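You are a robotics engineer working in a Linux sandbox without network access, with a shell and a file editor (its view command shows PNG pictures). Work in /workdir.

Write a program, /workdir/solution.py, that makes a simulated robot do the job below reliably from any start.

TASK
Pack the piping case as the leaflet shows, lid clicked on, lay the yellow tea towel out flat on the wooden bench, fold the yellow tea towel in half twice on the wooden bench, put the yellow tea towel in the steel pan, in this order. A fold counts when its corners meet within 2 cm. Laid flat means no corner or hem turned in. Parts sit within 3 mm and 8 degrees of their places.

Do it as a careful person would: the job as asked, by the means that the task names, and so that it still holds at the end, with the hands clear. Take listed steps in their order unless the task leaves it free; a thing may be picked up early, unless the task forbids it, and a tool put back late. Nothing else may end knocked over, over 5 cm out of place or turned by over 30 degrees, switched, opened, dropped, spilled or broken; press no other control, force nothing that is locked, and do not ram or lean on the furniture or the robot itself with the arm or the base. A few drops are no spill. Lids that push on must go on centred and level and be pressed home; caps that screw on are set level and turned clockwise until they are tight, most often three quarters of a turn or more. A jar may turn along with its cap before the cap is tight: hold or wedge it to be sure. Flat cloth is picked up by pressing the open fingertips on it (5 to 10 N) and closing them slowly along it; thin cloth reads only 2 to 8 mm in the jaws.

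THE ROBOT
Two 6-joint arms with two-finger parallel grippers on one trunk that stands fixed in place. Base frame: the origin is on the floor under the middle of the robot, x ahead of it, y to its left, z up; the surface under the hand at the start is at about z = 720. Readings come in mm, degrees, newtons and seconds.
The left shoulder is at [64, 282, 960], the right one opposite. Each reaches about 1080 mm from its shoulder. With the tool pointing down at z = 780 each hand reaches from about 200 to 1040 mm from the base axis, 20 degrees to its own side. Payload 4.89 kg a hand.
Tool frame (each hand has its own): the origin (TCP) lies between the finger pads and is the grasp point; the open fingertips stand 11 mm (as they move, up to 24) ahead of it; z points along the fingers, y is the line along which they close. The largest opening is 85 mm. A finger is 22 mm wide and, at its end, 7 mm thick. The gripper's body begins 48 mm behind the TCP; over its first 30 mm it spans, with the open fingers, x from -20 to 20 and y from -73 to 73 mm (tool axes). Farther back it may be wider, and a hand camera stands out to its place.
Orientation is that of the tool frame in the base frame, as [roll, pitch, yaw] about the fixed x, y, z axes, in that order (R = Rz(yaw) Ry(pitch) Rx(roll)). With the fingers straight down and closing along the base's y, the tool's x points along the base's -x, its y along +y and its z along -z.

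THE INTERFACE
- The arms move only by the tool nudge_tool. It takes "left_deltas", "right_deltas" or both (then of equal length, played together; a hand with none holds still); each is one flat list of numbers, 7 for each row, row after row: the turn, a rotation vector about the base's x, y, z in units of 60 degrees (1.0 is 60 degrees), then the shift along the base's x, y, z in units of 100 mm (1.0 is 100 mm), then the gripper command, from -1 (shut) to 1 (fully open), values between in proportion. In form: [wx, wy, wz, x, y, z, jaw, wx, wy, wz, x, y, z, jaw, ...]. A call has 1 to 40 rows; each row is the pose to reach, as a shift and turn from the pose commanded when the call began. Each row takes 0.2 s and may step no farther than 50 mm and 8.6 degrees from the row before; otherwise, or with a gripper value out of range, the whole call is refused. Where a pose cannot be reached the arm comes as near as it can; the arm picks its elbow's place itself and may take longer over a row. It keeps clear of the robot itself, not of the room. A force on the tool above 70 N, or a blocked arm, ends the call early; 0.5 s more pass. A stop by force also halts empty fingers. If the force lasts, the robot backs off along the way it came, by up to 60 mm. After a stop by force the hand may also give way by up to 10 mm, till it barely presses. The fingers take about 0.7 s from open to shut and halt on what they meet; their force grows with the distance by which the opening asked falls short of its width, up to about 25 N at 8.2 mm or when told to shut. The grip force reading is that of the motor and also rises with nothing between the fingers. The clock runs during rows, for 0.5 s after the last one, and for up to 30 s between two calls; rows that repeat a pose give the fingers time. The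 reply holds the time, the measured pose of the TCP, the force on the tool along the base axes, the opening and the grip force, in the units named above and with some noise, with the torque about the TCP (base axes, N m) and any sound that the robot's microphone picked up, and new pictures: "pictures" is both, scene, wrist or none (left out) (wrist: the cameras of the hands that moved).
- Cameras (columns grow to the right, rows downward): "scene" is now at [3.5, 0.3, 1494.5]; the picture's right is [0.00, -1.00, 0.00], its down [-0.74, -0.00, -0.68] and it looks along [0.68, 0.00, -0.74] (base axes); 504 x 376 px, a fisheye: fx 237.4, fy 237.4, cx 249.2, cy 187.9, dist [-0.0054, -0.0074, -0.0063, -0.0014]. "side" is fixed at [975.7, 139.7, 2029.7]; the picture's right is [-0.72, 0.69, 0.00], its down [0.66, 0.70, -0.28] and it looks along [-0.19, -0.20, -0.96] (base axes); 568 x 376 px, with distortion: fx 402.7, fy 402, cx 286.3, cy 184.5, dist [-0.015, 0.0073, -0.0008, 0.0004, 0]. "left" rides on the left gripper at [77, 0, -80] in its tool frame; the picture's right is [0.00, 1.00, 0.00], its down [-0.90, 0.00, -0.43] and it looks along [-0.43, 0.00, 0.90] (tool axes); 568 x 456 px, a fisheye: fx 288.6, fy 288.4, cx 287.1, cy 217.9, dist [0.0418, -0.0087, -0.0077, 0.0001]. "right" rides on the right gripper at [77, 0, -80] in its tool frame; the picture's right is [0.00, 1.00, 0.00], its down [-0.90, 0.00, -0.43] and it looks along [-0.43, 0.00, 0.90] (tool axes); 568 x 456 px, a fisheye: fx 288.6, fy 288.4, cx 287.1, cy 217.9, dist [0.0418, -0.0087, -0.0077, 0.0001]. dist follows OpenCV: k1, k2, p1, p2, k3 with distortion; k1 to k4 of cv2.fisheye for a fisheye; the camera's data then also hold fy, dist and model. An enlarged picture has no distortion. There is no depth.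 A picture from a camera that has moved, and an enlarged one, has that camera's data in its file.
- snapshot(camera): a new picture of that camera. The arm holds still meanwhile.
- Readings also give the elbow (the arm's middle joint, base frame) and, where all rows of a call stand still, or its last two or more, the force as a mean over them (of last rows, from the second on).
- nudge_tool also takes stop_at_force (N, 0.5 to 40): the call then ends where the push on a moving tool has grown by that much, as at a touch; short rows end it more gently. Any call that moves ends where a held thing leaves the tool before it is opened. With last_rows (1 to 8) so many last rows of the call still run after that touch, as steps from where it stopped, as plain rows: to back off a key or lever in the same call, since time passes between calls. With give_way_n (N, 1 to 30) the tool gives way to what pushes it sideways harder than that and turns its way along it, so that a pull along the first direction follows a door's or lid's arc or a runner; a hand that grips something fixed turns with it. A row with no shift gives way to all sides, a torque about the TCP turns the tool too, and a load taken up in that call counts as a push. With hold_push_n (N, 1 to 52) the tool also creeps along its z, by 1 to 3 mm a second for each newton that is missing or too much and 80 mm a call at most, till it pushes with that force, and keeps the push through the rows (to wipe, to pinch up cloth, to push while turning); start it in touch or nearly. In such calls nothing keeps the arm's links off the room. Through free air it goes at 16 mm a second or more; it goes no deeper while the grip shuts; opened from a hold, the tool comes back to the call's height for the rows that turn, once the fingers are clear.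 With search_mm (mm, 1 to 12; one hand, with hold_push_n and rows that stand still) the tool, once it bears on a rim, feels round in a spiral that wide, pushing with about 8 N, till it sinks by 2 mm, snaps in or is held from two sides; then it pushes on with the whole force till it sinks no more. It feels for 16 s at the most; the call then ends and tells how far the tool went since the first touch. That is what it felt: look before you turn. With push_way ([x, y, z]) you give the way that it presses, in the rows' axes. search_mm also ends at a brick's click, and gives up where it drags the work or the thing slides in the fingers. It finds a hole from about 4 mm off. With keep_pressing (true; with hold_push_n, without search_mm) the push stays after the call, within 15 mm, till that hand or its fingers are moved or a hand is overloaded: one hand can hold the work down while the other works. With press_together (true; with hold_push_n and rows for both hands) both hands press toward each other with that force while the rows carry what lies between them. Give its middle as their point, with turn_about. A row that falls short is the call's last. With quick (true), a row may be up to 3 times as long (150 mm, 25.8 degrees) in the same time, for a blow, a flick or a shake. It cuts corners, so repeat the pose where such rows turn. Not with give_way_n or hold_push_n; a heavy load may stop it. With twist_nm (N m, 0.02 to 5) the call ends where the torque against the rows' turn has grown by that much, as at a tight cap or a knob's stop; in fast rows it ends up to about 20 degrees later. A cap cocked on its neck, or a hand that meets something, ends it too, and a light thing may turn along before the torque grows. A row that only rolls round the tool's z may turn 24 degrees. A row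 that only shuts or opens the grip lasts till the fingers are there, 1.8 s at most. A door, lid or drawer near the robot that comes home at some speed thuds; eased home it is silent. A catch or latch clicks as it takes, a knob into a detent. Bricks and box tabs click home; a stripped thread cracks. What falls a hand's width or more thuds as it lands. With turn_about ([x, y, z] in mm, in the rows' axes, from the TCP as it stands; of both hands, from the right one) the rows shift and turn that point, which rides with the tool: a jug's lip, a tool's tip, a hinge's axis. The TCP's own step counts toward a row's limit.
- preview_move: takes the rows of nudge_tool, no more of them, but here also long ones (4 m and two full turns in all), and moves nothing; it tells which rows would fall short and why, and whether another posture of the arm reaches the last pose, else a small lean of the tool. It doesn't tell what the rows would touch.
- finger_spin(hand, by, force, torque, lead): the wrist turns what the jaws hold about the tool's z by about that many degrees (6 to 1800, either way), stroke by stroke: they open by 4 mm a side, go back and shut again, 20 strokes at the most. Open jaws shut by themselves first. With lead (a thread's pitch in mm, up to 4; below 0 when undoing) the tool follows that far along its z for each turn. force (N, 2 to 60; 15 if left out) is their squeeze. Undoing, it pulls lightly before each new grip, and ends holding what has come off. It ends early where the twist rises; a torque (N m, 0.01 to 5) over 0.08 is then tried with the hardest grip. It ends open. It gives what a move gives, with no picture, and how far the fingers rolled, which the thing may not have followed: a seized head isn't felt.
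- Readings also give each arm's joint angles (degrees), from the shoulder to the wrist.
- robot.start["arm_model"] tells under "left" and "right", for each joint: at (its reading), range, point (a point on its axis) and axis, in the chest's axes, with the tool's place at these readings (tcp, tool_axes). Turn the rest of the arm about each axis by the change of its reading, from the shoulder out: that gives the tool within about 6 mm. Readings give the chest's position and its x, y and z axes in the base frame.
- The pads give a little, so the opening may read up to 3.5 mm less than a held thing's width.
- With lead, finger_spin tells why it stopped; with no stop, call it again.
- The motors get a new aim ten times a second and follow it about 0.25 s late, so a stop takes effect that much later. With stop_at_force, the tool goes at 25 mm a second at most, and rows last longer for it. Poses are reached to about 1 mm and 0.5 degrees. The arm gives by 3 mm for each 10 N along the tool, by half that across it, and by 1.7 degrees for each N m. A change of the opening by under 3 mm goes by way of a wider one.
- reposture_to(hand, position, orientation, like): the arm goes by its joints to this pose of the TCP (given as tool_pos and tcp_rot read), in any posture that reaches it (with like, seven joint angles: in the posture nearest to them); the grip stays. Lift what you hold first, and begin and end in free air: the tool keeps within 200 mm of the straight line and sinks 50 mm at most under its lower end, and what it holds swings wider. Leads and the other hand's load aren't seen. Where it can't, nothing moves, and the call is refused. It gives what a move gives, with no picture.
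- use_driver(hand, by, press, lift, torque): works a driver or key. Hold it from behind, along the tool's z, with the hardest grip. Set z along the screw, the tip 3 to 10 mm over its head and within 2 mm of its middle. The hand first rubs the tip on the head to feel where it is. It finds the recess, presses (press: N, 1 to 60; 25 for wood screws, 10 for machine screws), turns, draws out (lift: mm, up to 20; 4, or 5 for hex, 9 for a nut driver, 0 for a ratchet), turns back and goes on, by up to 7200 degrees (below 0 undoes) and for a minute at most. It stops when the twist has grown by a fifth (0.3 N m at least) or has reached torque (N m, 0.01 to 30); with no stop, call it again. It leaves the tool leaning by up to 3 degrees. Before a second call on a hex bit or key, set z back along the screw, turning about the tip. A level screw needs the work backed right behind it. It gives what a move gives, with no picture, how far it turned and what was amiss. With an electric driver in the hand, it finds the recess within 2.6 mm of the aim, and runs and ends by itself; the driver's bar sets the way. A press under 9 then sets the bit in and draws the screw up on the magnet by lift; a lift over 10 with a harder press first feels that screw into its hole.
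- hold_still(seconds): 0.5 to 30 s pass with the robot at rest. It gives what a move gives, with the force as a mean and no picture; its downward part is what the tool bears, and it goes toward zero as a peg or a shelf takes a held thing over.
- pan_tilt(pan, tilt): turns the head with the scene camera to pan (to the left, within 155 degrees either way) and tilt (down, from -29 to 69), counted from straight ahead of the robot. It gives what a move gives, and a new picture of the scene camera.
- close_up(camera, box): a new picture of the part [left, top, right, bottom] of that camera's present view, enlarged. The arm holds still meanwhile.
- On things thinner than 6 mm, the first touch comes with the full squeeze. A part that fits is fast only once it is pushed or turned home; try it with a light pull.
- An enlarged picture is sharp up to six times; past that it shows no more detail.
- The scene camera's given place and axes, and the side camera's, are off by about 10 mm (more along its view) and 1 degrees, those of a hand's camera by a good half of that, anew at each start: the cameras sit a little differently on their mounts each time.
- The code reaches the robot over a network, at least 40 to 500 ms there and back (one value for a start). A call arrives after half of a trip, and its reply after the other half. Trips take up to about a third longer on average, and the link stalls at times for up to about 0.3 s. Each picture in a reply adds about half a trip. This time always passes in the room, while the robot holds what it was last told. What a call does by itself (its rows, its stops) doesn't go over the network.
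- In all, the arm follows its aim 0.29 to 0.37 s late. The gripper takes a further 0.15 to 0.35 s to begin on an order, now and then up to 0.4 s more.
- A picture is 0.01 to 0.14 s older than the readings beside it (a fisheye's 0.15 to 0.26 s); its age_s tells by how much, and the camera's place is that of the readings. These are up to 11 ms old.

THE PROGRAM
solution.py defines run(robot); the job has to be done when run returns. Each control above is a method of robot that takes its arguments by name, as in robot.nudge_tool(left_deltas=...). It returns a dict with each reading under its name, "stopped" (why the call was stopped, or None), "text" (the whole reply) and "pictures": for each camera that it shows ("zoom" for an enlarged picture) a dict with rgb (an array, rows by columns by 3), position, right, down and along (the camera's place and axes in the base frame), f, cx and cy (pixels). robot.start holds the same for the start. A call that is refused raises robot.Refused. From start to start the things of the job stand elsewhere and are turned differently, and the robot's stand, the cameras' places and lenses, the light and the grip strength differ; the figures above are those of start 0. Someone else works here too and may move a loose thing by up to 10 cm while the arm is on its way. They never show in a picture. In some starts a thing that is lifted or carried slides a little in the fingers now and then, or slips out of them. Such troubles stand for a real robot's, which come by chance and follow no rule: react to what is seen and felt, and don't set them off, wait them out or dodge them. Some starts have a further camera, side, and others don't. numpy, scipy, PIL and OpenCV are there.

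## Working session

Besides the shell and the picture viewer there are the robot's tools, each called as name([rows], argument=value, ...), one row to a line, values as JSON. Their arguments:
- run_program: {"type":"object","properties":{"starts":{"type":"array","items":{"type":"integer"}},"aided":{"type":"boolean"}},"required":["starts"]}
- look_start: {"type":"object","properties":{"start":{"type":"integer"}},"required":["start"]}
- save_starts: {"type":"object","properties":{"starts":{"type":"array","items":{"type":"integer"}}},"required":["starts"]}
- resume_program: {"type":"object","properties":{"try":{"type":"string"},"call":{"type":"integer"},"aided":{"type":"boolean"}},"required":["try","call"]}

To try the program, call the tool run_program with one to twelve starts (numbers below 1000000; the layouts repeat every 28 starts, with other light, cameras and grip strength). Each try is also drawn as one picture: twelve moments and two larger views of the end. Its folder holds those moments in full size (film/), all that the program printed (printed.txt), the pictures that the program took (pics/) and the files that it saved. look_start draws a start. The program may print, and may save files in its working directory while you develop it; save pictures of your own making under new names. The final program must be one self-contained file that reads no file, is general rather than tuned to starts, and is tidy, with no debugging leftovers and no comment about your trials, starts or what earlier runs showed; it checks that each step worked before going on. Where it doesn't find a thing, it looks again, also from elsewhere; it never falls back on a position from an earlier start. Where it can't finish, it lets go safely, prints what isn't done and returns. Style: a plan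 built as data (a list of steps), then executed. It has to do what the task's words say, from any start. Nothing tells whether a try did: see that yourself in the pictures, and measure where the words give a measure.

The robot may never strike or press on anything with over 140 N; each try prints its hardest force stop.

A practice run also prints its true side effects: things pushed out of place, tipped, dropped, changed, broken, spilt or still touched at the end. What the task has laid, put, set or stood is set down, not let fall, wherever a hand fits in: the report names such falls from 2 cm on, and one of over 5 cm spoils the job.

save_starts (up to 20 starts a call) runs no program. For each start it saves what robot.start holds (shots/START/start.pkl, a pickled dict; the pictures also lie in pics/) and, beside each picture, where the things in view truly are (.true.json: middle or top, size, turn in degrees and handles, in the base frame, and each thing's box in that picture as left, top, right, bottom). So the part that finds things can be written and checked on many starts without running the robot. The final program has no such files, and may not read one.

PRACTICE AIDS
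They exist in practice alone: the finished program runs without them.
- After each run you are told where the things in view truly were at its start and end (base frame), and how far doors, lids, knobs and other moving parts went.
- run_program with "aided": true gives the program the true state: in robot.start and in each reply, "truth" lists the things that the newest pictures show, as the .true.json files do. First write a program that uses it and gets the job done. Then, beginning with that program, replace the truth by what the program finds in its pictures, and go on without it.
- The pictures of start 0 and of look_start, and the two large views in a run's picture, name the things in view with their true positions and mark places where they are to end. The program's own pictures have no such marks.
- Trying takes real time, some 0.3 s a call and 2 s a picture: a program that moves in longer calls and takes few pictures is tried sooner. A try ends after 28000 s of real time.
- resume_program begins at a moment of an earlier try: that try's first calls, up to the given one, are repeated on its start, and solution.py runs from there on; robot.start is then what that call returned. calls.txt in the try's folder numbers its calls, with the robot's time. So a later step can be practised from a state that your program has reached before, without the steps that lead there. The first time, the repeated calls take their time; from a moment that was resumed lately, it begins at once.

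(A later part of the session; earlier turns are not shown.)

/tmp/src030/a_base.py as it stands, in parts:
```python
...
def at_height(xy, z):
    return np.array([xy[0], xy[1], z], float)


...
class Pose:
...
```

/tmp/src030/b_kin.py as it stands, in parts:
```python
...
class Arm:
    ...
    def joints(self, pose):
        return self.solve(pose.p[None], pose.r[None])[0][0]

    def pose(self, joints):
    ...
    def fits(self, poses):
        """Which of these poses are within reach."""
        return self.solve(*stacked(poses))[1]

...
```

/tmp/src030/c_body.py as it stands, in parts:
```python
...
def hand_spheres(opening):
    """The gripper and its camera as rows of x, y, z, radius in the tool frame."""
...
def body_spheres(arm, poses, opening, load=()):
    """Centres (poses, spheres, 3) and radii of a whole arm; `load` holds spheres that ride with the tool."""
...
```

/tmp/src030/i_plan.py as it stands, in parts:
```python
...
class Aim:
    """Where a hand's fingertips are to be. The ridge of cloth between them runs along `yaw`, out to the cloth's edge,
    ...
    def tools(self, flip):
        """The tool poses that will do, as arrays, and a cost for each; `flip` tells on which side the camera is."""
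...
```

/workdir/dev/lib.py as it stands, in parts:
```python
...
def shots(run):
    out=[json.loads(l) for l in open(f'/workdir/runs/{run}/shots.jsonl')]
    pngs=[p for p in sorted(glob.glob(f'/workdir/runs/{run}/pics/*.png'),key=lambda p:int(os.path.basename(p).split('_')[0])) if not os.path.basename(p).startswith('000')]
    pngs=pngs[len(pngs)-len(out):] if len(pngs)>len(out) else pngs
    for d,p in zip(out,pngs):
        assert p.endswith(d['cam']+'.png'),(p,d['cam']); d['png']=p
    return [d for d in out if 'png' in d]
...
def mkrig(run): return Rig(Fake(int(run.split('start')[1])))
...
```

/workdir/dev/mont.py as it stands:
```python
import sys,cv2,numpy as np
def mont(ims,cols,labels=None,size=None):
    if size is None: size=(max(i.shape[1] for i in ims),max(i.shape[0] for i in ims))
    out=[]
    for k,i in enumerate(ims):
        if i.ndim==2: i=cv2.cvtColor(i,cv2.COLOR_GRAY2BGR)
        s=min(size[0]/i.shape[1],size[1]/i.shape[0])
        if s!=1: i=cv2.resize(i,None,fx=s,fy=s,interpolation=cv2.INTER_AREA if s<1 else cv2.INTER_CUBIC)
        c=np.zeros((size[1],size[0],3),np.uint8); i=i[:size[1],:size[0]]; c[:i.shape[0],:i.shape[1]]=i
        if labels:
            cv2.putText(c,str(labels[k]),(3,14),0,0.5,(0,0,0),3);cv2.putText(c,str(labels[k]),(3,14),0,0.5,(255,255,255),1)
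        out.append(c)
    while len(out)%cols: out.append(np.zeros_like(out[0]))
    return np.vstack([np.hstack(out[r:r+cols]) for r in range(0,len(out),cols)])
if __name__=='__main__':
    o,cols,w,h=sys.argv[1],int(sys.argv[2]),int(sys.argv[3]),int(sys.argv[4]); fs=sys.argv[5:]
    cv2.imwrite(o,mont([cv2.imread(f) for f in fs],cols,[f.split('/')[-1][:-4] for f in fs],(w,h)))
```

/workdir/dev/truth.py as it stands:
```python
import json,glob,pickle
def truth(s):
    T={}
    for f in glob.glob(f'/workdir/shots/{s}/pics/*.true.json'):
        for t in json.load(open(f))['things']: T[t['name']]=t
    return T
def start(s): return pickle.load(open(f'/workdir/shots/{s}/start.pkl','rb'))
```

```bash
cd /workdir; cat src/i_plan.py; cat src/b_kin.py
```

```text
# ---------------------------------------------------------------- planning how the hands lead the cloth

HOVER = 85.0
RELEASE_OPENING = 46.0
HELD_WIDTH = 0.8
ONE_LAYER, TWO_LAYERS, FOUR_LAYERS = (1.5, 3.4), (2.85, FULL_OPENING), (3.0, FULL_OPENING)
LEANS = rotation(np.outer(np.arange(-40.0, 41.0, 10.0), [0, 1, 0]))
SKEWED_LEANS = np.vstack([turn(UP, skew) @ LEANS for skew in (0, -20, 20, -40, 40)])
TILTS = rotation([np.zeros(3)] + [heading(360 * k / count) * tilt for tilt, count in ((12, 8), (24, 12), (36, 12), (48, 12), (60, 12))
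                                  for k in range(count)])


class Unreachable(Blocked):
    """No plan was found, and nothing has moved."""


@dataclass
class Aim:
    """Where a hand's fingertips are to be. The ridge of cloth between them runs along `yaw`, out to the cloth's edge,
    and the hand leans about it by the angle `lean`.

    In a pinch with an `anchor`, the finger on that side stays where it is, on the cloth, and the other comes from beside the cloth.
    A pinch presses with `force`, and has the layers that it is meant to take if its `thickness` is in this range.
    """

    point: np.ndarray
    yaw: float
    opening: float = 0.0
    pinching: bool = False
    anchor: np.ndarray = None
    thickness: tuple = (ONE_LAYER[0], FULL_OPENING)
    lean: float = 0.0
    force: float = 7.0
    may_skew: bool = False

    @staticmethod
    def of(tool, flip):
        """The aim that a shut hand meets in this pose."""
        upright = Rotation.align_vectors([-UP], [tool.r[:, 2]])[0].as_matrix() @ tool.r
        return Aim(tool.advanced(finger_reach(0)).p, bearing(-upright[:, 0]) - flip)

    def tools(self, flip):
        """The tool poses that will do, as arrays, and a cost for each; `flip` tells on which side the camera is."""
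        wished = turn(heading(self.yaw), self.lean) @ level_frame(self.point, self.yaw + flip).r * [-1, 1, -1]
        r = wished @ (SKEWED_LEANS if self.may_skew else LEANS if self.pinching else TILTS)
        off_lean, tilt = np.degrees([np.arcsin(abs(r[:, :, 2] @ wished[:, 1])), np.arccos(np.clip(r[:, :, 2] @ wished[:, 2], -1, 1))])
        first_touch = r[:, :, 0] * np.clip(-4 * r[:, 2:, 0], -1, 1) * [8, 8, 0] * self.pinching
        lift = 11 * abs(r[:, 2, 0]) + (self.opening / 2 + 7) * abs(r[:, 2, 1])
        p = self.point - first_touch + UP * lift[:, None] - r[:, :, 2] * finger_reach(self.opening)
        if self.lean:
            return p, r, 0.12 * tilt + off_lean * (1.2 if self.opening else 0.3)
        skew = np.degrees(np.arccos(np.clip(r[:, :, 1] @ wished[:, 1], -1, 1)))
        return p, r, tilt * (0.5 + tilt / 40 if self.opening else 0.12) + 3.5 * skew * self.may_skew


@dataclass
class Hang:
    """How cloth hangs from the hands. For each hand: how far to the left of the middle it is, and which way its
    ridge points, both as seen along the way in which the cloth is laid. If it is loose, it is drawn taut first."""

    holds: dict
    drop: float
    loose: bool = False

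    @staticmethod
    def pairs(span, ridge, drop, loose=False):
        """The two ways in which the hands can share a pair of holds."""
        return [Hang({"left": (side * span / 2, side * ridge), "right": (-side * span / 2, -side * ridge)}, drop, loose)
                for side in (1, -1)]

    @property
    def span(self):
        return sum(abs(left) for left, _ in self.holds.values())

    @property
    def sides(self):
        return {hand: np.sign(left) for hand, (left, _) in self.holds.items()}

    def spanning(self, span):
        return Hang({hand: (np.sign(left) * span / 2, ridge) for hand, (left, ridge) in self.holds.items()}, self.drop)

    def station(self, frame, opening=0.0, pinching=False, lean=0.0):
        return {hand: Aim(frame.to_base([0, left, 0]), bearing(frame.r[:, 0]) + ridge, opening, pinching, lean=lean * np.sign(ridge))
                for hand, (left, ridge) in self.holds.items()}

    def lifting(self, start, middle, goal):
        """Stations from the aims at the start, by way of a point over the cloth's middle, to the frame in which it hangs."""
        hands = sorted(start, key=lambda hand: self.holds[hand][0])
        across = start[hands[-1]].point - start[hands[0]].point
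        first = bearing(across) - 90 if len(hands) == 2 else start[hands[0]].yaw - self.holds[hands[0]][1]
        swing = wrap(bearing(goal.r[:, 0]) - first)
        carried = self.spanning(min(np.linalg.norm(across), self.span) - 10 * self.loose)
        clear = min(min(aim.point[2] for aim in start.values()) + 50, middle[2])
        stations = [{hand: Aim(at_height(aim.point, max(aim.point[2], clear)), aim.yaw) for hand, aim in start.items()}]
        for share in np.linspace(0, 1, int(max(abs(swing) / 28, dist(middle, goal.p) / 170)) + 2):
            holds = {hand: (left, ridge + (1 - share) * wrap(start[hand].yaw - first - ridge))
                     for hand, (left, ridge) in carried.holds.items()}
            stations.append(Hang(holds, self.drop).station(level_frame(middle + (goal.p - middle) * share, first + swing * share)))
        return stations


@dataclass
class Lay:
    """A way to lay hanging cloth down: its lower end comes to rest at the frame's origin, and the hands go along x.

    The cloth comes down `run_in` mm short of the origin, which may be beyond the bench's edge, and is drawn along from
    its first touch, lest its end be turned under. So much of it as is `heaped` is let straight down first. The hands end
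    at `height`. Hands that `lean` ahead spare the layers of a fold the bend that shifts them. A hem that leads is set down
    backwards, with the fingers pointing ahead, so that it does not come to lie under the cloth.
    """

    frame: Pose
    cost: float
    run_in: float
    height: float
    over_edge: bool = False
    heaped: float = 0.0
    hem_leads: bool = False
    lean: float = 0.0

    @property
    def opening(self):
        """How far the fingers open at the end."""
        return 22.0 if self.lean else RELEASE_OPENING

    def at(self, ahead, left=0.0, up=0.0, turned=0.0):
        return level_frame(self.frame.to_base([ahead, left, up]), bearing(self.frame.r[:, 0]) + turned)

    def path(self, drop):
        low, top, drop = self.height, drop * 1.06 + 16, drop - self.heaped
        end = drop - low * (0.35 + 0.65 * low / drop)
        if self.over_edge:
            meeting = (0.5 if self.hem_leads else 0.12) * drop
            down = [(-self.run_in, (drop + meeting) / 2), (-self.run_in, meeting), (0.45 * drop, 0.1 * drop + 25 * self.hem_leads)]
        else:
            down = [(-0.6 * self.run_in, drop), (0.12 * drop - 0.2 * self.run_in, 0.88 * drop), (0.45 * drop, 0.57 * drop),
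                    (min(0.8 * drop, drop - low), 0.22 * drop)]
        down = [(ahead, max(up, low)) for ahead, up in [(-self.run_in, top)] + down]
        last = [(end - 0.06 * drop, low + 0.04 * drop), (end, low)]
        if self.hem_leads:
            last = [(end, low + 32), (end - 0.3 * V['back'], low + 10), (end - V['back'], low), (end - V['back'], low)]
        return [self.at(ahead, 0, up) for ahead, up in down + last]

    def stations(self, hang):
        *path, last = self.path(hang.drop)
        leans = [0.0] * (len(path) - 3) + [-V['hem']] * 3 if self.hem_leads else [0.0] + [self.lean] * (len(path) - 1)
        return [*(hang.station(frame, lean=lean) for frame, lean in zip(path, leans)),
                hang.station(last, self.opening * (self.height < 40), lean=self.lean)]

    def leaving(self, hang):
        """The station to which leaning hands draw back from the cloth."""
        back = self.path(hang.drop)[-1].shifted(self.frame.r @ turn([0, 1, 0], self.lean) @ UP * 28)
        return [hang.station(back, self.opening, lean=self.lean)] if self.lean else []


@dataclass
class Scheme:
    """One way to take the cloth up and lay it down again. Of the `sequels`, which are stations, one has to be possible after it."""

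    cost: float
    pinches: dict
    hang: Hang
    lay: Lay
    sequels: list
    at_corners: bool = False
    flips: dict = None
    lifting: dict = None
    laying: dict = None
    leaving: dict = None


class Planner:
    """Chooses how the hands tilt along their stations, so that both reach them and keep clear of all things and of each other."""

    IGNORED = ("bench", "towel")
    ROOM_GAP = 9.0

    def __init__(self, rig):
        self.rig = rig

    def reachable(self, hand, aim, flip):
        """Of an aim's tool poses, or of one fixed pose: those in reach, their costs and their joint angles."""
        arm, fixed = self.rig.arms[hand], isinstance(aim, Pose)
        p, r, costs = (*stacked([aim]), np.zeros(1)) if fixed else aim.tools(flip)
        joints, fits, _ = arm.solve(p, r)
        if not fixed and aim.pinching:
            fits &= arm.solve(p + UP * HOVER, r)[1]
        spare = np.minimum(joints - arm.low, arm.high - joints)
        costs = costs + np.maximum([0, 0, 10, 0, 10, 45] - spare, 0) @ [0, 0, 1.5, 0, 0.5, 0.12]
        fits |= fixed
        return p[fits], r[fits], costs[fits], joints[fits]

    def estimate(self, stations):
        """A cost by reach alone, with each camera on the side of its own arm."""
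        total = 0.0
        for hand, aim in (item for station in stations for item in station.items()):
            flip = 180 * (heading(aim.yaw) @ (aim.point - self.rig.arms[hand].base) < 0)
            total += self.reachable(hand, aim, flip)[2].min(initial=np.inf) if np.isfinite(total) else 0
        return total

    def choices(self, hand, station, flip):
        """The tool poses, costs, joint angles and spheres among which a hand can choose at a station."""
        rig = self.rig
        aim = station.get(hand) or (rig.resting_pose(hand) if rig.is_empty(hand) else rig.pose(hand))
        p, r, costs, joints = self.reachable(hand, aim, flip)
        poses = [Pose(*pose) for pose in zip(p, r)]
        if poses and isinstance(aim, Aim):
            gaps = rig.clearance(hand, poses, aim.opening, ignore=self.IGNORED)
            costs = costs + np.where(gaps > self.ROOM_GAP, np.maximum(24 - gaps, 0), np.inf)
        keep = [k for k in np.argsort(costs)[:26] if np.isfinite(costs[k])]
        poses = [poses[k] for k in keep]
        return keep and (poses, costs[keep], joints[keep], body_spheres(rig.arms[hand], poses, getattr(aim, "opening", 0.0)))

    @staticmethod
    def gap_costs(first, second):
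        (a, ra), (b, rb) = [(centres[:, radii > 15], radii[radii > 15]) for centres, radii in (first, second)]
        apart = cdist(a.reshape(-1, 3), b.reshape(-1, 3)).reshape(len(a), len(ra), len(b), len(rb))
        gaps = ((apart - rb).min(3) - ra[:, None]).min(1)
        return np.where(gaps > 22, 0.5 * np.maximum(55 - gaps, 0), np.inf)

    def solve(self, layers, standing):
        """The least cost of a way through the stations' choices, and each hand's poses on it.
        Hands that are `standing` at the first station already have no choice there."""
        links, total = [], None
        for before, layer in zip([None] + layers, layers):
            costs = layer[0][1][:, None] + layer[1][1] + (self.gap_costs(layer[0][3], layer[1][3]) if before or not standing else 0)
            if before:
                steps = []
                for (old, _, old_joints, _), (new, _, new_joints, _) in zip(before, layer):
                    old, new = stacked(old)[1], stacked(new)[1]
                    tilting, buckling = cdist(old[:, :, 2], new[:, :, 2]), abs(old[:, None, 2, 0] - new[:, 2, 0])
                    rolls = abs(old_joints[:, None, 5] - new_joints[:, 5]) < 130
                    steps.append(np.where(rolls, 10 * tilting + 30 * tilting ** 2 + 20 * buckling, np.inf))
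                halfway = total[:, :, None] + steps[1]
                whole = halfway.min(1)[:, None] + steps[0][:, :, None]
                links.append((whole.argmin(0), halfway.argmin(1)))
                costs += whole.min(0)
            total = costs
            if not np.isfinite(total.min()):
                return np.inf, None
        picks = [np.unravel_index(np.argmin(total), total.shape)]
        for left, right in links[::-1]:
            picks.insert(0, (left[picks[0]], right[left[picks[0]], picks[0][1]]))
        return total.min(), {hand: [layer[k][0][pick[k]] for layer, pick in zip(layers, picks)] for k, hand in enumerate(HANDS)}

    def is_clear(self, tracks, hands):
        """Whether these hands can also pass between their stations."""
        rig = self.rig
        legs = np.max([[dist(a.p, b.p) for a, b in zip(track, track[1:])] for track in tracks.values()], 0)
        paths = {hand: [a.toward(b, share) for a, b, leg in zip(track, track[1:], legs) for share in np.linspace(0, 1, 4 + int(leg / 25))[1:]]
                 for hand, track in tracks.items()}
        if not len(legs):
            return True
        return gap_between(*(body_spheres(rig.arms[hand], paths[hand], 0.0) for hand in HANDS)).min() > 8 and all(
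            rig.arms[hand].follows(paths[hand]) and rig.clearance(hand, paths[hand], 0.0, ignore=self.IGNORED).min() > self.ROOM_GAP - 2
            for hand in hands)

    def edge_is_clear(self, stations):
        """Whether the taut edge of cloth between the hands passes over all that it could push away."""
        ends = np.array([[aim.point for aim in station.values()] for station in stations])
        edge = np.linspace(*np.linspace(ends[:-1], ends[1:], 4).transpose(2, 0, 1, 3), 14) - UP * 25
        return all(Box.distance(self.rig.things[name], edge).min() > 0 for name in ("pan", "lid", "knob", "leaflet"))

    def best_way(self, stations, flips):
        """The least cost over the flips that are still free, with the hands' poses and their flips."""
        options = {hand: [] for hand in HANDS}
        for hand in HANDS:
            for flip in [flips.get(hand, 0)] if hand in flips or hand not in stations[0] else (0, 180):
                choices = list(itertools.takewhile(bool, (self.choices(hand, station, flip) for station in stations)))
                if len(choices) == len(stations):
                    options[hand].append((flip, choices))
        standing = all(isinstance(stations[0].get(hand), Pose) for hand in HANDS)
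        ways = [(*self.solve(list(zip(left[1], right[1])), standing), dict(left=left[0], right=right[0]))
                for left, right in itertools.product(*options.values())]
        for cost, tracks, chosen in sorted(ways, key=lambda way: way[0]):
            if tracks and self.is_clear(tracks, stations[0]):
                return cost, {hand: tracks[hand] for hand in stations[0]}, {hand: chosen[hand] for hand in stations[0]}
        return np.inf, None, None

    def pinching_order(self, pinches, tracks):
        """An order, the far pinch first if that will do, in which the hands can get to their pinches; None if there is none."""
        rig = self.rig
        for order in itertools.permutations(sorted(pinches, key=lambda hand: -np.linalg.norm(pinches[hand].point))):
            if len(tracks) < 2 or not order or rig.route(order[-1], tracks[order[-1]][0].shifted(UP * HOVER), rig.resting_pose(order[-1]),
                                                         tracks[other(order[-1])][0], opening=pinches[order[-1]].opening):
                return order
        return None

    def work_out(self, scheme, middle, holding):
        """The scheme with its tracks; `holding` has the flip of each hand that holds the cloth already."""
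        poses = {hand: self.rig.pose(hand) for hand in holding}
        start = {**{hand: Aim.of(poses[hand], flip) for hand, flip in holding.items()}, **scheme.pinches}
        after = min([self.best_way([sequel], {})[0] for sequel in scheme.sequels], default=0.0)
        laying = scheme.lay.stations(scheme.hang)
        lifting = [{**poses, **scheme.pinches}] + scheme.hang.lifting(start, middle, scheme.lay.path(scheme.hang.drop)[0])
        cost, tracks, flips = self.best_way(lifting + laying + scheme.lay.leaving(scheme.hang), holding) if np.isfinite(after) else (np.inf, None, None)
        order = tracks and self.pinching_order(scheme.pinches, tracks)
        if order is None:
            return None
        marks = [0, len(lifting), len(lifting) + len(laying), None]
        lifting, laying, leaving = [{hand: track[first:last] for hand, track in tracks.items()} for first, last in zip(marks, marks[1:])]
        return replace(scheme, cost=scheme.cost + scheme.lay.cost + cost + after, flips=flips, lifting=lifting, laying=laying,
                       leaving=leaving, pinches={hand: scheme.pinches[hand] for hand in order})

    def rank(self, schemes):
        """Those of the schemes that may be in reach, the most promising first."""
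        costs = []
        for scheme in schemes:
            stations = scheme.lay.stations(scheme.hang)
            costs.append(scheme.cost + scheme.lay.cost + self.estimate([scheme.pinches, *(stations[k] for k in (-1, 0, 2, -2))]))
            if len(scheme.hang.holds) == 2 and np.isfinite(costs[-1]) and not self.edge_is_clear(stations):
                costs[-1] = np.inf
            if np.isfinite(costs[-1]):
                costs[-1] += min([self.estimate([sequel]) for sequel in scheme.sequels], default=0.0)
        return [schemes[k] for k in np.argsort(costs) if np.isfinite(costs[k])]

    def choose(self, schemes, middle, holding):
        """The best of these schemes that the arms can follow; None if there is none."""
        ranked, found, t0 = self.rank(schemes), [], time.time()
        for tried, k in enumerate(np.unique(np.geomspace(1, len(ranked), 130).astype(int)) if ranked else []):
            found += filter(None, [self.work_out(ranked[k - 1], middle, holding)])
            if len(found) * (tried + 1) >= 25:
                break
        log('  plan',len(schemes),len(ranked),ranked and tried,[round(s.cost) for s in found],round(time.time()-t0))
        return min(found, key=lambda scheme: scheme.cost, default=None)
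# ---------------------------------------------------------------- the arms' kinematics

class Arm:
    """Closed-form kinematics of one arm, elbow up and wrist outward as it starts."""

    UPPER, FORE, OFFSET, WRIST, TOOL = 425.0, 392.0, 134.0, 100.0, 242.0
    JOINT_MARGIN = np.array([3.0, 3.0, 12.0, 4.0, 3.0, 3.0])
    WRIST_BEND = (18.0, 158.0)

    def __init__(self, hand, start):
        model = start["arm_model"][hand]
        self.mirror = np.array([1.0, 1.0 if hand == "left" else -1.0, 1.0])
        self.base = np.array(start["chest position"]) + model["point"][0]
        ranges = np.delete(np.array(model["range"]), 2, axis=0)
        self.low = ranges[:, 0] + self.JOINT_MARGIN
        self.high = ranges[:, 1] - self.JOINT_MARGIN
        self.low[4], self.high[4] = self.WRIST_BEND

    def solve(self, p, r):
        """For n poses: joint angles (n, 6), whether each is within reach, and the joints' places (n, 6, 3)."""
        x, z = r[:, :, 0] * self.mirror, r[:, :, 2] * self.mirror
        wrist = (p - self.base) * self.mirror - self.TOOL * z
        span = np.maximum(np.hypot(wrist[:, 0], wrist[:, 1]), 1.0)
        swing = np.arctan2(wrist[:, 1], wrist[:, 0]) + np.arcsin(np.minimum(self.OFFSET / span, 1.0))
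        out = np.stack([np.cos(swing), np.sin(swing), 0 * swing], 1)
        side = np.cross(UP, out)
        link = np.cross(z, side)
        link /= np.maximum(np.linalg.norm(link, axis=1, keepdims=True), 1e-9)
        knuckle = wrist - self.WRIST * link + self.OFFSET * side
        ahead, above = np.sum(knuckle * out, 1), knuckle[:, 2]
        cosine = (ahead ** 2 + above ** 2 - self.UPPER ** 2 - self.FORE ** 2) / (2 * self.UPPER * self.FORE)
        bend = np.arccos(np.clip(cosine, -1, 1))
        rise = np.arctan2(ahead, above) - np.arctan2(self.FORE * np.sin(bend), self.UPPER + self.FORE * np.cos(bend))
        pitch = np.degrees(rise + bend - np.arctan2(np.sum(link * out, 1), link[:, 2])) + 90
        roll = np.arctan2(np.sum(np.cross(link, x) * z, 1), -np.sum(link * x, 1))
        joints = np.stack([-np.degrees(swing), np.degrees(rise), np.degrees(bend), wrap(pitch - 104) + 104,
                           np.degrees(np.arccos(np.clip(-np.sum(z * side, 1), -1, 1))), np.degrees(roll)], 1)
        fits = np.all((joints >= self.low) & (joints <= self.high), 1) & (span > self.OFFSET + 60)
        elbow = self.UPPER * (np.sin(rise)[:, None] * out + np.cos(rise)[:, None] * UP)
        inward = -self.OFFSET * side
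        places = np.stack([inward, elbow + inward, elbow, knuckle, knuckle + inward, wrist], 1)
        return joints, fits, places * self.mirror + self.base

    def joints(self, pose):
        return self.solve(pose.p[None], pose.r[None])[0][0]

    def pose(self, joints):
        swing, rise, bend, pitch, lean, roll = joints
        out = heading(-swing)
        side = np.cross(UP, out)
        upper, fore, link = (turn(side, a) @ UP for a in (rise, rise + bend, rise + bend + 90 - pitch))
        z = turn(link, lean) @ -side
        x = turn(-z, roll) @ -link
        p = self.UPPER * upper + self.FORE * fore - self.OFFSET * side + self.WRIST * link + self.TOOL * z
        x, z = x * self.mirror, z * self.mirror
        return Pose(p * self.mirror + self.base, np.column_stack([x, np.cross(z, x), z]))

    def fits(self, poses):
        """Which of these poses are within reach."""
        return self.solve(*stacked(poses))[1]

    def follows(self, poses):
        """Whether the arm can follow these closely spaced poses without a jump of any joint."""
        joints, fits, _ = self.solve(*stacked(poses))
        return bool(fits[1:].all() and np.abs(np.diff(joints, axis=0, prepend=joints[:1])).max() < 45)

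    def swing(self, start, goal):
        """The poses passed when all joints turn evenly from start to goal."""
        first, last = self.joints(start), self.joints(goal)
        count = int(np.abs(last - first).max() / 3) + 2
        return [self.pose(first + (last - first) * s) for s in np.linspace(0, 1, count + 1)[1:-1]] + [goal]
```

```bash
cd /workdir; cat exp/rec.py; grep -h "would meet" runs/0[23]*/log.txt | wc -l; grep "would meet" runs/0[23]*/log.txt | cut -c1-260 | head -30; sed -n 312,313p runs/030_start144/calls.txt | cut -c1-600; n=$(grep -n -m1 'FAILED OutOf' runs/030_start144/log.txt | cut -d: -f1); sed -n "$((n-12)),$((n-9))p" runs/030_start144/log.txt | cut -c1-400
```

```text
# ======== development only: logs every call, keeps readings beside pictures
import json as _json
_LOG=[]
def log(*a):
    if not _LOG: _LOG.append(open('log.txt','a'))
    print(*a,file=_LOG[0],flush=True)
def _js(o): return o.tolist() if hasattr(o,'tolist') else str(o)
class Rec:
    def __init__(s,robot):
        s._r=robot; s.start=robot.start; s.Refused=robot.Refused; s.truth={}; s.n=0; s.tag=''; s.last=robot.start; s.t0=time.time()
        s._take(robot.start); s.f=open('shots.jsonl','a')
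    def _take(s,r):
        tr=r.get('truth')
        if tr:
            for t in (tr['things'] if isinstance(tr,dict) else tr): s.truth[t['name']]=t
        if 'left_tool_pos' in r: s.last=r
    def __getattr__(s,name):
        def call(**kw):
            t=time.time(); r=getattr(s._r,name)(**kw); s._take(r)
            if name!='preview_move': s.n+=1
            hands=[h for h in HANDS if h+'_deltas' in kw]
            odd=[f'{k}:{str(v)[:90]}' for k,v in r.items() if not k.startswith(('left_','right_','left joints','right joints','chest','head','stopped')) and k not in('text','pictures','time','truth')]
            log(f"#{s.n} t{r.get('time',0):.0f} r{time.time()-s.t0:.0f} {name[:5]}",kw.get('camera',''),*[f"{h[0]}{len(kw[h+'_deltas'])//7} {r[h+'_tool_pos']} F{r.get(h+'_mean force',r[h+'_ft_force'])} w{r[h+'_gripper_width']} g{r[h+'_finger_force']}" for h in hands],(r.get('stopped') or '')[:60],*odd)
            for cam,p in (r.get('pictures') or {}).items():
                print(_json.dumps(dict(n=s.n,cam=cam,camera=kw.get('camera',cam),tag=s.tag,pic={k:v for k,v in p.items() if k!='rgb'},reading={k:v for k,v in s.last.items() if k.startswith(('left_','right_'))},truth=s.truth),default=_js),file=s.f,flush=True)
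            return r
        return call
44
runs/023_start31/log.txt:#462 t1106 r2572 nudge  l17 [694.5, 139.4, 937.4] F[5.3, 28.1, -27.7] w2.1 g27.3  left hand out of reach, approached as far as the arm can:row 5 (row 5: the arm would meet the other arm; short by 39.0 mm and 0.0 degrees)
runs/023_start31/log.txt:#747 t1914 r4172 nudge  l17 [696.6, 138.7, 942.6] F[8.0, 32.9, -30.2] w2.1 g26.8  left hand out of reach, approached as far as the arm can:row 5 (row 5: the arm would meet the other arm; short by 34.0 mm and 0.0 degrees)
runs/023_start31/log.txt:#749 t1917 r4177 nudge  l2 [696.0, 138.4, 944.2] F[6.5, 32.8, -32.8] w40.3 g0.0  left hand out of reach, approached as far as the arm can:row 1 (row 1: the arm would meet the other arm; short by 13.0 mm and 0.0 degrees)
runs/023_start47/log.txt:#544 t1350 r2743 nudge  l20 [638.0, -152.7, 1122.0] F[-0.6, 6.5, 0.6] w3.7 g20.8  left hand out of reach, approached as far as the arm can:row 12 (row 12: the arm would meet the other arm; short by 7.0 mm and 1.0 degrees) the right for
runs/023_start47/log.txt:#547 t1362 r2778 nudge  l19 [608.5, -129.0, 875.4] F[0.1, 0.6, -0.2] w3.7 g21.0  left hand out of reach, approached as far as the arm can:row 13 (row 13: the arm would meet the other arm; short by 32.0 mm and 0.0 degrees)
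runs/024_start59/log.txt:#294 t647 r1085 nudge  r22 [619.8, 185.8, 1203.7] F[-0.3, 0.7, 8.5] w3.3 g21.6  right hand out of reach, approached as far as the arm can:row 3 (row 3: the arm would meet the other arm; short by 10.0 mm and 0.0 degrees) the left forear
runs/024_start59/log.txt:#316 t729 r1282 nudge  l22 [730.4, 214.1, 1101.0] F[-0.5, -0.5, 0.4] w2.7 g9.0  left hand out of reach, approached as far as the arm can:row 12 (row 12: the arm would meet the other arm; short by 15.0 mm and 2.0 degrees)
runs/024_start59/log.txt:#318 t733 r1288 nudge  l2 [731.2, 215.3, 1099.9] F[1.1, 0.5, -1.1] w45.6 g0.2 stopped in row 1 (left hand): the arm was blocked (hand on t left hand out of reach, approached as far as the arm can:row 1 (row 1: the arm would meet the ot
runs/024_start60/log.txt:#310 t637 r975 nudge  r19 [566.8, -295.5, 1066.7] F[-4.8, -5.0, -3.7] w2.2 g24.3  right hand out of reach, approached as far as the arm can:row 10 (row 10: the arm would meet the other arm; short by 4.0 mm and 1.0 degrees)
runs/024_start60/log.txt:#312 t641 r987 nudge  r2 [564.5, -296.8, 1065.9] F[0.0, -0.6, -0.5] w45.6 g0.0 stopped in row 1 (left hand): the arm was blocked (hand on t right hand out of reach, approached as far as the arm can:row 1 (row 1: the arm would meet the 
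runs/024_start61/log.txt:#347 t873 r1234 nudge  r23 [691.7, -195.4, 1013.1] F[0.6, -0.3, -0.8] w2.4 g24.7  right hand out of reach, approached as far as the arm can:row 10 (row 10: the arm would meet the other arm; short by 4.0 mm and 2.0 degrees)
runs/024_start61/log.txt:#349 t877 r1240 nudge  r2 [690.9, -195.5, 1017.4] F[0.3, -3.1, -1.0] w46.0 g0.0  right hand out of reach, approached as far as the arm can:row 1 (row 1: the arm would meet the other arm; short by 9.0 mm and 0.0 degrees)
runs/024_start61/log.txt:#383 t1006 r1591 nudge  r18 [702.9, -197.2, 969.3] F[-0.5, 0.2, -0.2] w1.9 g24.6  right hand out of reach, approached as far as the arm can:row 5 (row 5: the arm would meet the other arm; short by 17.0 mm and 0.0 degrees)
runs/024_start62/log.txt:#653 t1460 r2327 nudge  r20 [633.2, -184.0, 1168.4] F[0.5, -0.5, -0.3] w2.0 g24.5  right hand out of reach, approached as far as the arm can:row 4 (row 4: the arm would meet the other arm; short by 19.0 mm and 0.0 degrees)
runs/024_start71/log.txt:#184 t351 r627 nudge  l21 [615.6, 50.4, 1288.5] F[-0.3, -0.2, -0.7] w2.1 g32.5  left hand out of reach, approached as far as the arm can:row 13 (row 13: the arm would meet the other arm; short by 8.0 mm and 3.0 degrees)
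runs/024_start71/log.txt:#309 t583 r1103 nudge  r19 [628.5, 97.5, 1154.4] F[-0.8, -5.5, -2.7] w1.9 g24.8  right hand out of reach, approached as far as the arm can:row 12 (row 12: the arm would meet the other arm; short by 15.0 mm and 1.0 degrees) the left wri
runs/024_start71/log.txt:#310 t585 r1108 nudge  r23 [627.4, 98.0, 1161.3] F[-1.8, -6.4, -1.5] w1.9 g25.1  right hand out of reach, approached as far as the arm can:row 1 (row 1: the arm would meet the other arm; short by 8.0 mm and 1.0 degrees) the left wrist 
runs/024_start71/log.txt:#357 t723 r1477 nudge  l20 [606.0, 65.6, 1170.2] F[0.2, 1.0, -1.1] w3.6 g32.8  left hand out of reach, approached as far as the arm can:row 4 (row 4: the arm would meet the other arm; short by 20.0 mm and 0.0 degrees)
runs/024_start71/log.txt:#387 t813 r1799 nudge  r24 [629.5, -156.0, 1102.5] F[0.7, -7.4, -0.3] w3.5 g33.1  right hand out of reach, approached as far as the arm can:row 10 (row 10: the arm would meet the other arm; short by 15.0 mm and 0.0 degrees)
runs/024_start71/log.txt:#388 t814 r1807 nudge  r24 [628.6, -155.0, 1106.3] F[-1.2, -6.5, -0.7] w3.5 g32.4  right hand out of reach, approached as far as the arm can:row 1 (row 1: the arm would meet the other arm; short by 4.0 mm and 1.0 degrees)
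runs/024_start71/log.txt:#409 t883 r1993 nudge  l20 [605.1, 65.9, 1180.1] F[0.8, 1.1, -0.3] w3.5 g32.7  left hand out of reach, approached as far as the arm can:row 4 (row 4: the arm would meet the other arm; short by 34.0 mm and 0.0 degrees)
runs/024_start71/log.txt:#442 t972 r2226 nudge  l17 [632.5, 181.6, 1012.8] F[-0.5, 13.2, -11.2] w2.8 g33.2  left hand out of reach, approached as far as the arm can:row 6 (row 6: the arm would meet the other arm; short by 4.0 mm and 1.0 degrees)
runs/024_start71/log.txt:#444 t975 r2233 nudge  l2 [632.3, 180.8, 1016.1] F[-1.8, 11.0, -2.5] w45.6 g0.1  left hand out of reach, approached as far as the arm can:row 1 (row 1: the arm would meet the other arm; short by 14.0 mm and 0.0 degrees)
runs/025_start84/log.txt:#336 t607 r986 nudge  l7 [508.8, -208.8, 836.6] F[-0.3, 0.1, -0.3] w46.3 g0.0 r7 [892.4, -205.8, 838.5] F[-0.9, -0.6, 0.5] w46.1 g0.0  left hand out of reach, approached as far as the arm can:row 7 (row 7: the arm would meet the other 
runs/025_start88/log.txt:#452 t895 r1370 nudge  l7 [550.3, -303.4, 827.2] F[-0.3, -0.4, -0.1] w46.8 g0.0 r7 [942.7, -319.1, 833.2] F[0.8, 0.1, 0.1] w46.0 g0.0  left hand out of reach, approached as far as the arm can:row 6 (row 6: the arm would meet the other 
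runs/026_start125/log.txt:#221 t537 r1378 nudge  l7 [511.4, -271.0, 815.6] F[0.1, -0.2, 0.5] w45.9 g0.0 r7 [896.9, -270.9, 816.5] F[-0.5, 0.0, -0.3] w46.5 g0.1  left hand out of reach, approached as far as the arm can:row 5 (row 5: the arm would meet the other
runs/026_start125/log.txt:#274 t690 r1727 nudge  l26 [570.8, -131.9, 917.2] F[-0.8, 0.5, -0.3] w48.0 g0.1  left hand out of reach, approached as far as the arm can:row 23 (row 23: the arm would meet the other arm; short by 38.0 mm and 0.0 degrees)
runs/026_start125/log.txt:#276 t693 r1737 nudge  r6 [725.6, -134.8, 746.4] F[0.0, 0.2, -0.9] w45.3 g0.1  right hand out of reach, approached as far as the arm can:row 1 (row 1: the arm would meet the other arm; short by 9.0 mm and 0.0 degrees)
runs/029_start22/log.txt:200 -100 760 0 J [ 61.  29. 118.] near [ 133.  -23. 1002.] 89 gap 96 | left hand would fall short: row 14 (row 14: the arm would meet the robot's body; short by 24.0 mm and 2.0 degrees; no clear posture reaches the last pose from here)
runs/029_start22/log.txt:200 -250 760 0 J [67. 43. 91.] near [  50.  103. 1273.] 48 gap -30 | left hand would fall short: row 14, 15 (row 14: the arm would meet the other arm; short by 54.0 mm and 3.0 degrees; no clear posture reaches the last pose from here)
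312 800.4 s nudge_tool
313 803.7 s nudge_tool
VARY b4 h55
  plan 1530 1004 4 [218, 232, 231, 245, 251] 2
SCHEME 218 {'right': ([766, -191, 721], 1), 'left': ([610, -193, 721], 181)} [22. -8.] 0 edge 9.0 156 {'l': [10, 12, 12, 12, 12, 12, 12, 12, 29, 29, 29, 29, 40], 'r': [10, 12, 12, 12, 12, 12, 24, 24, 49, 49, 49, 49, 49]}
#306 t783 r1468 nudge  r9 [764.3, -192.6, 828.4] F[0.1, -0.3, -0.5] w48.3 g0.0 
```

```bash
cd /workdir; cat /tmp/leaf.txt | cut -c1-80 | awk '{printf "%s | ", $0; if (NR%2==0) print ""}'
```

```text
Traceback (most recent call last): |   File "/workdir/dev/t_leaf.py", line 10, in <module> | 
  File "<string>", line 15, in shots | FileNotFoundError: [Errno 2] No such file or directory: '/workdir/runs/022_start | 
```

```bash
cd /workdir; (python dev/t_leaf.py $(for d in runs/0{30,28,27,26,25,24,23}_*; do [ -f $d/shots.jsonl ] && basename $d; done) 2>&1 | cut -c1-90 > /tmp/leaf.txt &) ; python - <<'E'
exec(open('dev/lib.py').read())
np.set_printoptions(suppress=True,linewidth=200,precision=1)
r='030_start144'; S=shots(r); rig=mkrig(r)
d=[d for d in S if d['n']==307][0]; rig.reading=d['reading']
R=rig.pose('right'); R=Pose(np.array([765.6,-190.1,747.4]),R.r); print(R.r, rig.arms['right'].joints(R), d['reading']['right_joint angles'])
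for flip in (0,180):
    p,rr,c=Aim(np.array([610,-193,721.]),181,48,True).tools(flip)
    for k in (3,5):
        out=[]
        for z in (1000,960,926,900,880,850,828,745):
            L=Pose(at_height(p[k],z),rr[k])
            a=body_spheres(rig.arms['left'],[L],48); b=body_spheres(rig.arms['right'],[R],0)
            D=cdist(a[0][0],b[0][0])-a[1][:,None]-b[1]; i,j=np.unravel_index(D.argmin(),D.shape)
            out.append(f"{z}:{D.min():.0f}({i},{j})")
        print(flip,k,rr[k][:,2].round(2),rig.arms['left'].fits([L]),rig.arms['left'].joints(L),*out)
print(len(hand_spheres(0)))
E
grep -h "would meet the other" runs/02[5-9]*/log.txt runs/030*/log.txt | sed 's/.*approached as far as the arm can://' | cut -c1-200 | head -20
```

```text
[[-1.  -0.  -0.2]
 [-0.   1.   0. ]
 [ 0.2  0.  -1. ]] [  7.2  53.5  68.8 112.1  88.6   6.2] [7.0, 47.7, 0.0, 66.7, 104.2, 88.7, 6.0]
0 3 [-0.2 -0.  -1. ] [ True] [  37.    63.4   49.6  105.1   83.9 -142.4] 1000:5(27,51) 960:-35(27,51) 926:-57(27,51) 900:-34(27,51) 880:-18(28,51) 850:-13(31,51) 828:-17(32,51) 745:-39(54,51)
0 5 [ 0.2  0.  -1. ] [ True] [  40.6   57.9   65.5  130.9   96.6 -138.8] 1000:29(51,39) 960:1(27,51) 926:-24(27,51) 900:-31(27,51) 880:-24(27,51) 850:-3(27,51) 828:17(27,51) 745:-11(26,27)
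180 3 [ 0.2  0.  -1. ] [ True] [ 40.6  57.9  65.5 130.9  96.6  41.2] 1000:29(51,39) 960:31(51,39) 926:24(12,51) 900:23(12,51) 880:26(12,51) 850:38(30,51) 828:41(31,51) 745:35(54,51)
180 5 [-0.2 -0.  -1. ] [ True] [ 37.   63.4  49.6 105.1  83.9  37.6] 1000:36(12,51) 960:8(12,51) 926:-6(12,51) 900:-5(12,51) 880:-7(30,51) 850:-13(31,51) 828:-17(32,51) 745:-39(54,51)
33
row 7 (row 7: the arm would meet the other arm; short by 4.0 mm and 0.0 degrees)
row 6 (row 6: the arm would meet the other arm; short by 4.0 mm and 0.0 degrees)
row 5 (row 5: the arm would meet the other arm; short by 4.0 mm and 0.0 degrees)
row 23 (row 23: the arm would meet the other arm; short by 38.0 mm and 0.0 degrees)
row 1 (row 1: the arm would meet the other arm; short by 9.0 mm and 0.0 degrees)
200 -250 760 0 J [67. 43. 91.] near [  50.  103. 1273.] 48 gap -30 | left hand would fall short: row 14, 15 (row 14: the arm would meet the other arm; short by 54.0 mm and 3.0 degrees; no clear postur
200 -400 760 20 J [70. 54. 76.] near [  52.   50. 1208.] 6 gap -78 | left hand would fall short: row 14, 15 (row 14: the arm would meet the other arm; short by 73.0 mm and 5.0 degrees; no clear postur
200 -520 760 45 J [72. 69. 61.] near [5.800e+01 1.000e+00 1.113e+03] -8 gap -74 | left hand would fall short: row 14, 15 (row 14: the arm would meet the other arm; short by 107.0 mm and 6.0 degrees; n
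300 -400 760 20 J [64. 57. 71.] near [  97.   42. 1193.] 40 gap -9 | left hand would fall short: row 14 (row 14: the arm would meet the other arm; short by 20.0 mm and 1.0 degrees; no clear posture re
300 -520 760 45 J [66. 71. 55.] near [  74.   59. 1073.] 28 gap -7 | left hand would fall short: row 14, 15 (row 14: the arm would meet the other arm; short by 50.0 mm and 3.0 degrees; no clear postur
200 -250 1100 0 J [67. 25. 66.] near [   7.  203. 1345.] 137 gap -48 | left hand would fall short: row 14, 15 (row 14: the arm would meet the other arm; short by 46.0 mm and 3.0 degrees; no clear post
200 -400 1100 20 J [70. 36. 55.] near [  20.  138. 1303.] 74 gap -55 | left hand would fall short: row 14, 15 (row 14: the arm would meet the other arm; short by 54.0 mm and 4.0 degrees; no clear post
200 -520 1100 45 J [72. 46. 51.] near [  30.   86. 1253.] 25 gap -63 | left hand would fall short: row 14, 15 (row 14: the arm would meet the other arm; short by 24.0 mm and 2.0 degrees; no clear post
row 5 (row 5: the arm would meet the other arm; short by 12.0 mm and 0.0 degrees) the right upper arm leant on something, up to 5 N:
row 28 (row 28: the arm would meet the other arm; short by 8.0 mm and 0.0 degrees)
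row 6 (row 6: the arm would meet the other arm; short by 3.0 mm and 0.0 degrees)
row 26 (row 26: the arm would meet the other arm; short by 45.0 mm and 0.0 degrees)
row 2 (row 2: the arm would meet the other arm; short by 13.0 mm and 0.0 degrees)
row 26 (row 26: the arm would meet the other arm; short by 11.0 mm and 0.0 degrees)
row 2 (row 2: the arm would meet the other arm; short by 10.0 mm and 0.0 degrees)
```

```bash
cd /workdir; cat dev/watch.py; for s in 158 161; do grep -E '^(FLAT\?|SCHEME|VARY|  span|TRUTH watch|  SMOOTH|  PINCH|#[0-9]+ .*snaps.*XX)' runs/030_start$s/log.txt | cut -c1-170 | sed -e 's/d01,32,03,12,02,13//' -e "s/{'l': .*//" | awk '/^  PINCH/{p=p" "substr($2,1,1)$4; next} /^  SMOOTH/{p=p" S"substr($2,1,1)$3; next} /^VARY/{v=$2" "$3; next} /^  span/{p=p" span"$2"/"$4; next} /^TRUTH/{if(p!="")print "     "p; p=""; print "  "$3,$4,$5,$6; next} /^SCHEME/{print v" "$0; next} {print}' | tail -48; done
```

```text
"""python dev/watch.py RUN:n,n,n ... : top-down views of the watch pictures at (or just before) these calls, with true corners"""
import sys
def log(*a): pass
exec(open('/workdir/dev/lib.py').read())
ims=[]; labs=[]
for arg in sys.argv[1:]:
    run,ns=arg.split(':'); rig=mkrig(run); S=list(shots(run))
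    for n in map(int,ns.split(',')):
        d=[d for d in S if d['n']<=n][-1]; v=mkview(rig,d); t=d['truth'].get('yellow tea towel')
        c=np.mean(t['own_corners'],0) if t else v.on_level(v.centre,722)
        sh=Sheet(Pose(at_height(c,722),np.array([[0,-1,0],[-1,0,0],[0,0,-1.]])),(520,520),1.7)
        im,seen=v.flatten(sh); g=im.astype(np.float32); y=g[...,1]; hp=y-cv2.GaussianBlur(y,(0,0),9); im=np.clip(g*0.85+2.0*cv2.GaussianBlur(hp,(0,0),0.8)[...,None],0,255).astype(np.uint8)
        for k,q in enumerate(t['own_corners'] if t else []):
            p=tuple(int(x) for x in sh.to_pixels(v.cast(np.array(q),722))); cv2.circle(im,p,2,(255,0,0),-1); cv2.putText(im,str(k),(p[0]+3,p[1]-3),0,0.45,(0,0,255),1)
        ims.append(im); labs.append(f"{run[9:]} {d['n']} {t['lies_open'] if t else ''}")
show(ims[:25],5,labs[:25])
b14 h55 SCHEME 51 {'right': ([685, -33, 721], -77)} [46. 16.] 0 edge 120.0 441 
b4 h35 SCHEME 30 {} [118. -96.] -90  130.0 0 {'r': [0, 0, 0, 0, 0, 0, 0, 0, 0, 0, 0, 0]}
      r3.2 span404/441
  open 0.26 top 886.0
b4 h55 SCHEME 62 {'left': ([641, -280, 721], 110)} [46. 16.] 0 edge 120.0 441 {'r': [0, 0, 0, 0, 0, 0, 0, 0, 0, 0, 0, 0], 'l': [0, 12, 12, 0, 0, 0, 0, 0, 0, 0, 0, 0]}
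b14 h55 SCHEME 84 {} [118. -32.] 90  130.0 0 
      l4.5 l6.3 l5.3 span389/441
  open 0.31 top 876.0
b4 h55 SCHEME 51 {'right': ([631, -75, 721], -92)} [46. 16.] 0 edge 120.0 441 
      r2.8 span448/441
  open 0.3 top 858.0
b14 h35 SCHEME 304 {'right': ([644, -99, 721], -124)} [446.  48.] -173  7.0 269 
      r2.3 span319/269 Sl36 Sr19
  open 0.86 top 748.0
FLAT? [370. 322. 413. 270.] needs [48. -3.  5. 49.] blunt 26 wavy 26 area 0.893 room 10 1.0
b14 h35 SCHEME 222 {'right': ([927, 77, 721], 2), 'left': ([565, 12, 721], 195)} [ 229. -120.] 90  7.0 376 
      r2.3 l2.2 span386/376 Sl32 Sr19
  open 0.93 top 738.0
FLAT? [413. 286. 422. 308.] needs [ 5. 33. -4. 11.] blunt 9 wavy 9 area 0.972 room 20 1.0
b4 h35 SCHEME 250 {'left': ([560, -172, 721], -177), 'right': ([936, -165, 721], 0)} [230. 192.] -90  7.0 376 
      l2.3 r2.9 span384/376 Sl32 Sr32
  open 0.94 top 738.0
FLAT? [425. 298. 420. 300.] needs [-7. 21. -2. 19.] blunt 8 wavy 8 area 0.991 room 22 1.0
b4 h35 SCHEME 223 {'right': ([946, 64, 721], 1), 'left': ([570, 56, 721], 180)} [ 229. -120.] 90  7.0 376 
      r2.5 l2.4 span384/376 Sl32 Sr32
  open 0.96 top 739.0
FLAT? [419. 295. 425. 316.] needs [-1. 24. -7.  3.] blunt 12 wavy 12 area 1.01 room 20 1.0
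b14 h35 SCHEME 238 {'left': ([564, -166, 721], -180), 'right': ([932, -158, 721], -1)} [230. 192.] -90  7.0 376 
      l2.1 r2.4 span374/376 Sl32 Sr32
  open 0.9 top 740.0
FLAT? [419. 291. 422. 279.] needs [-1. 28. -4. 40.] blunt 8 wavy 18 area 0.945 room 28 1.0
b4 h35 SCHEME 239 {'right': ([950, 62, 721], 5), 'left': ([572, 51, 721], 184)} [ 230. -112.] 90  7.0 376 
      r2.4 l2.6 span387/376 Sl32 Sr19
  open 0.96 top 738.0
FLAT? [420. 290. 424. 320.] needs [-2. 29. -6. -1.] blunt 7 wavy 7 area 1.008 room 14 1.0
b14 h35 SCHEME 220 {'left': ([562, -157, 721], -178), 'right': ([936, -154, 721], -2)} [230. 192.] -90  7.0 376 
      l2.6 r2.7 span380/376 Sl32 Sr32
  open 0.91 top 739.0
FLAT? [425. 296. 419. 279.] needs [-7. 23. -1. 40.] blunt 10 wavy 11 area 0.953 room 20 1.0
b14 h55 SCHEME 276 {'right': ([946, 62, 721], 5), 'left': ([569, 58, 721], 182)} [ 230. -112.] 90  7.0 376 
      r2.4 l2.8 span388/376 Sl32 Sr32
  open 0.94 top 739.0
FLAT? [417. 289. 427. 314.] needs [ 1. 30. -9.  5.] blunt 8 wavy 8 area 0.996 room 17 1.0
b14 h35 SCHEME 225 {'left': ([564, -163, 721], -178), 'right': ([935, -158, 721], -3)} [230. 192.] -90  7.0 376 
      l2.3 r2.4 span378/376 Sl32 Sr32
  open 0.92 top 739.0
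FLAT? [425. 294. 419. 292.] needs [-7. 25. -1. 27.] blunt 10 wavy 10 area 0.97 room 21 1.0
b4 h35 SCHEME 224 {'right': ([947, 63, 721], 4), 'left': ([570, 58, 721], 180)} [ 229. -120.] 90  7.0 376 
  open 0.96 top 741.0
FLAT? [387. 315. 416. 314.] needs [31.  4.  2.  5.] blunt 9 wavy 9 area 0.985 room -22 1.0
b14 h35 SCHEME 360 {'left': ([610, 577, 721], 44), 'right': ([418, 394, 721], -128)} [ 173. -192.] 90  7.0 277 
      l2.5 r2.5 span276/277 Sl32 Sr32
  open 0.98 top 736.0
FLAT? [405. 316. 407. 314.] needs [13.  3. 11.  5.] blunt 6 wavy 6 area 1.005 room -11 0.979
b14 h35 SCHEME 40 {'left': ([584, 581, 721], 90)} [ 134. -112.] 90  130.0 0 
      l2.1
  open 0.39 top 864.0
b4 h35 SCHEME 246 {'right': ([700, 325, 721], -49)} [  46. -168.] 0 edge 120.0 441 
      r2.0 span468/441
  open 0.35 top 855.0
b4 h35 SCHEME 197 {'right': ([643, 244, 721], -90)} [ 173. -192.] 90  7.0 269 
      r2.5 span255/269 Sl36 Sr19
  open 0.96 top 737.0
FLAT? [409. 317. 398. 307.] needs [ 9.  2. 20. 12.] blunt 7 wavy 14 area 0.989 room 5 1.0
b4 h35 SCHEME 266 {'left': ([839, 342, 721], 44), 'right': ([639, 152, 721], -137)} [174. 216.] -90  7.0 277 
      l2.3 r2.5 span280/277 Sl19 Sr32
  open 0.98 top 733.0
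FLAT? [412. 318. 402. 314.] needs [ 6.  1. 16.  5.] blunt 5 wavy 6 area 1.009 room -11 1.0
b14 h35 SCHEME 41 {'left': ([567, 569, 721], 94)} [ 134. -112.] 90  130.0 0 
      l1.9
  open 0.44 top 863.0
b14 h35 SCHEME 141 {'right': ([689, 277, 721], -56)} [  46. -168.] 0 edge 120.0 441 
      r1.9 span472/441
  open 0.36 top 851.0
b4 h55 SCHEME 218 {'right': ([633, 237, 721], -91)} [ 173. -192.] 90  7.0 269 
      r2.6 span254/269 Sl36 Sr19
  open 0.98 top 731.0
FLAT? [408. 314. 409. 305.] needs [10.  5.  9. 14.] blunt 5 wavy 5 area 0.996 room 7 1.0
b14 h35 SCHEME 266 {'left': ([839, 339, 721], 44), 'right': ([641, 150, 721], -138)} [174. 216.] -90  7.0 277 
      l2.3 r2.4 span281/277 Sl32 Sr32
  open 0.92 top 739.0
FLAT? [375. 317. 389. 316.] needs [43.  2. 29.  3.] blunt 5 wavy 5 area 0.948 room -19 1.0
b4 h35 SCHEME 40 {'left': ([565, 566, 721], 93)} [ 134. -112.] 90  130.0 0 
      l2.0
  open 0.41 top 863.0
b4 h35 SCHEME 74 {'right': ([660, 250, 721], -66)} [  46. -168.] 0 edge 120.0 441 
      r2.0 span473/441
  open 0.41 top 852.0
b14 h35 SCHEME 301 {'right': ([754, 165, 721], -80)} [ 230. -104.] 90  20.0 368 
      r2.4 span360/368 Sl36 Sr32
  open 0.38 top 760.0
FLAT? [140. 224. 466. 284.] needs [278.  95. -48.  35.] blunt 50 wavy 50 area 0.383 room 13 1.0
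b14 h35 SCHEME 37 {'left': ([653, 576, 721], 60)} [ 134. -112.] 90  130.0 0 
      l2.5
  open 0.29 top 876.0
b14 h35 SCHEME 0 {} [ 182. -104.] 30  20.0 0 
```

```bash
cd /workdir; f(){ grep -B6 '^FLAT?' runs/030_start$1/log.txt | grep snaps | sed 's/#//; s/ .*//' | tr '\n' ',' | sed 's/,$//'; }; A=$(f 158); B=$(f 161); echo $A; echo $B; python dev/watch.py 030_start158:$(echo $A | rev | cut -d, -f1-10 | rev) 030_start161:$(echo $B | rev | cut -d, -f2-16 | rev)
```

```text
92,103,157,316,318,350,352,383,385,415,417,448,450,480,482,515,517,547,549,580,582
175,177,189,191,193,244,274,276,278,308,310,312,385,419,421,423,472,502,551,581,630bash: rev: command not found
bash: rev: command not found
bash: rev: command not found
bash: rev: command not found
Traceback (most recent call last):
  File "/workdir/dev/watch.py", line 8, in <module>
    for n in map(int,ns.split(',')):
             ~~~^^^^^^^^^^^^^^^^^^^
ValueError: invalid literal for int() with base 10: ''
```

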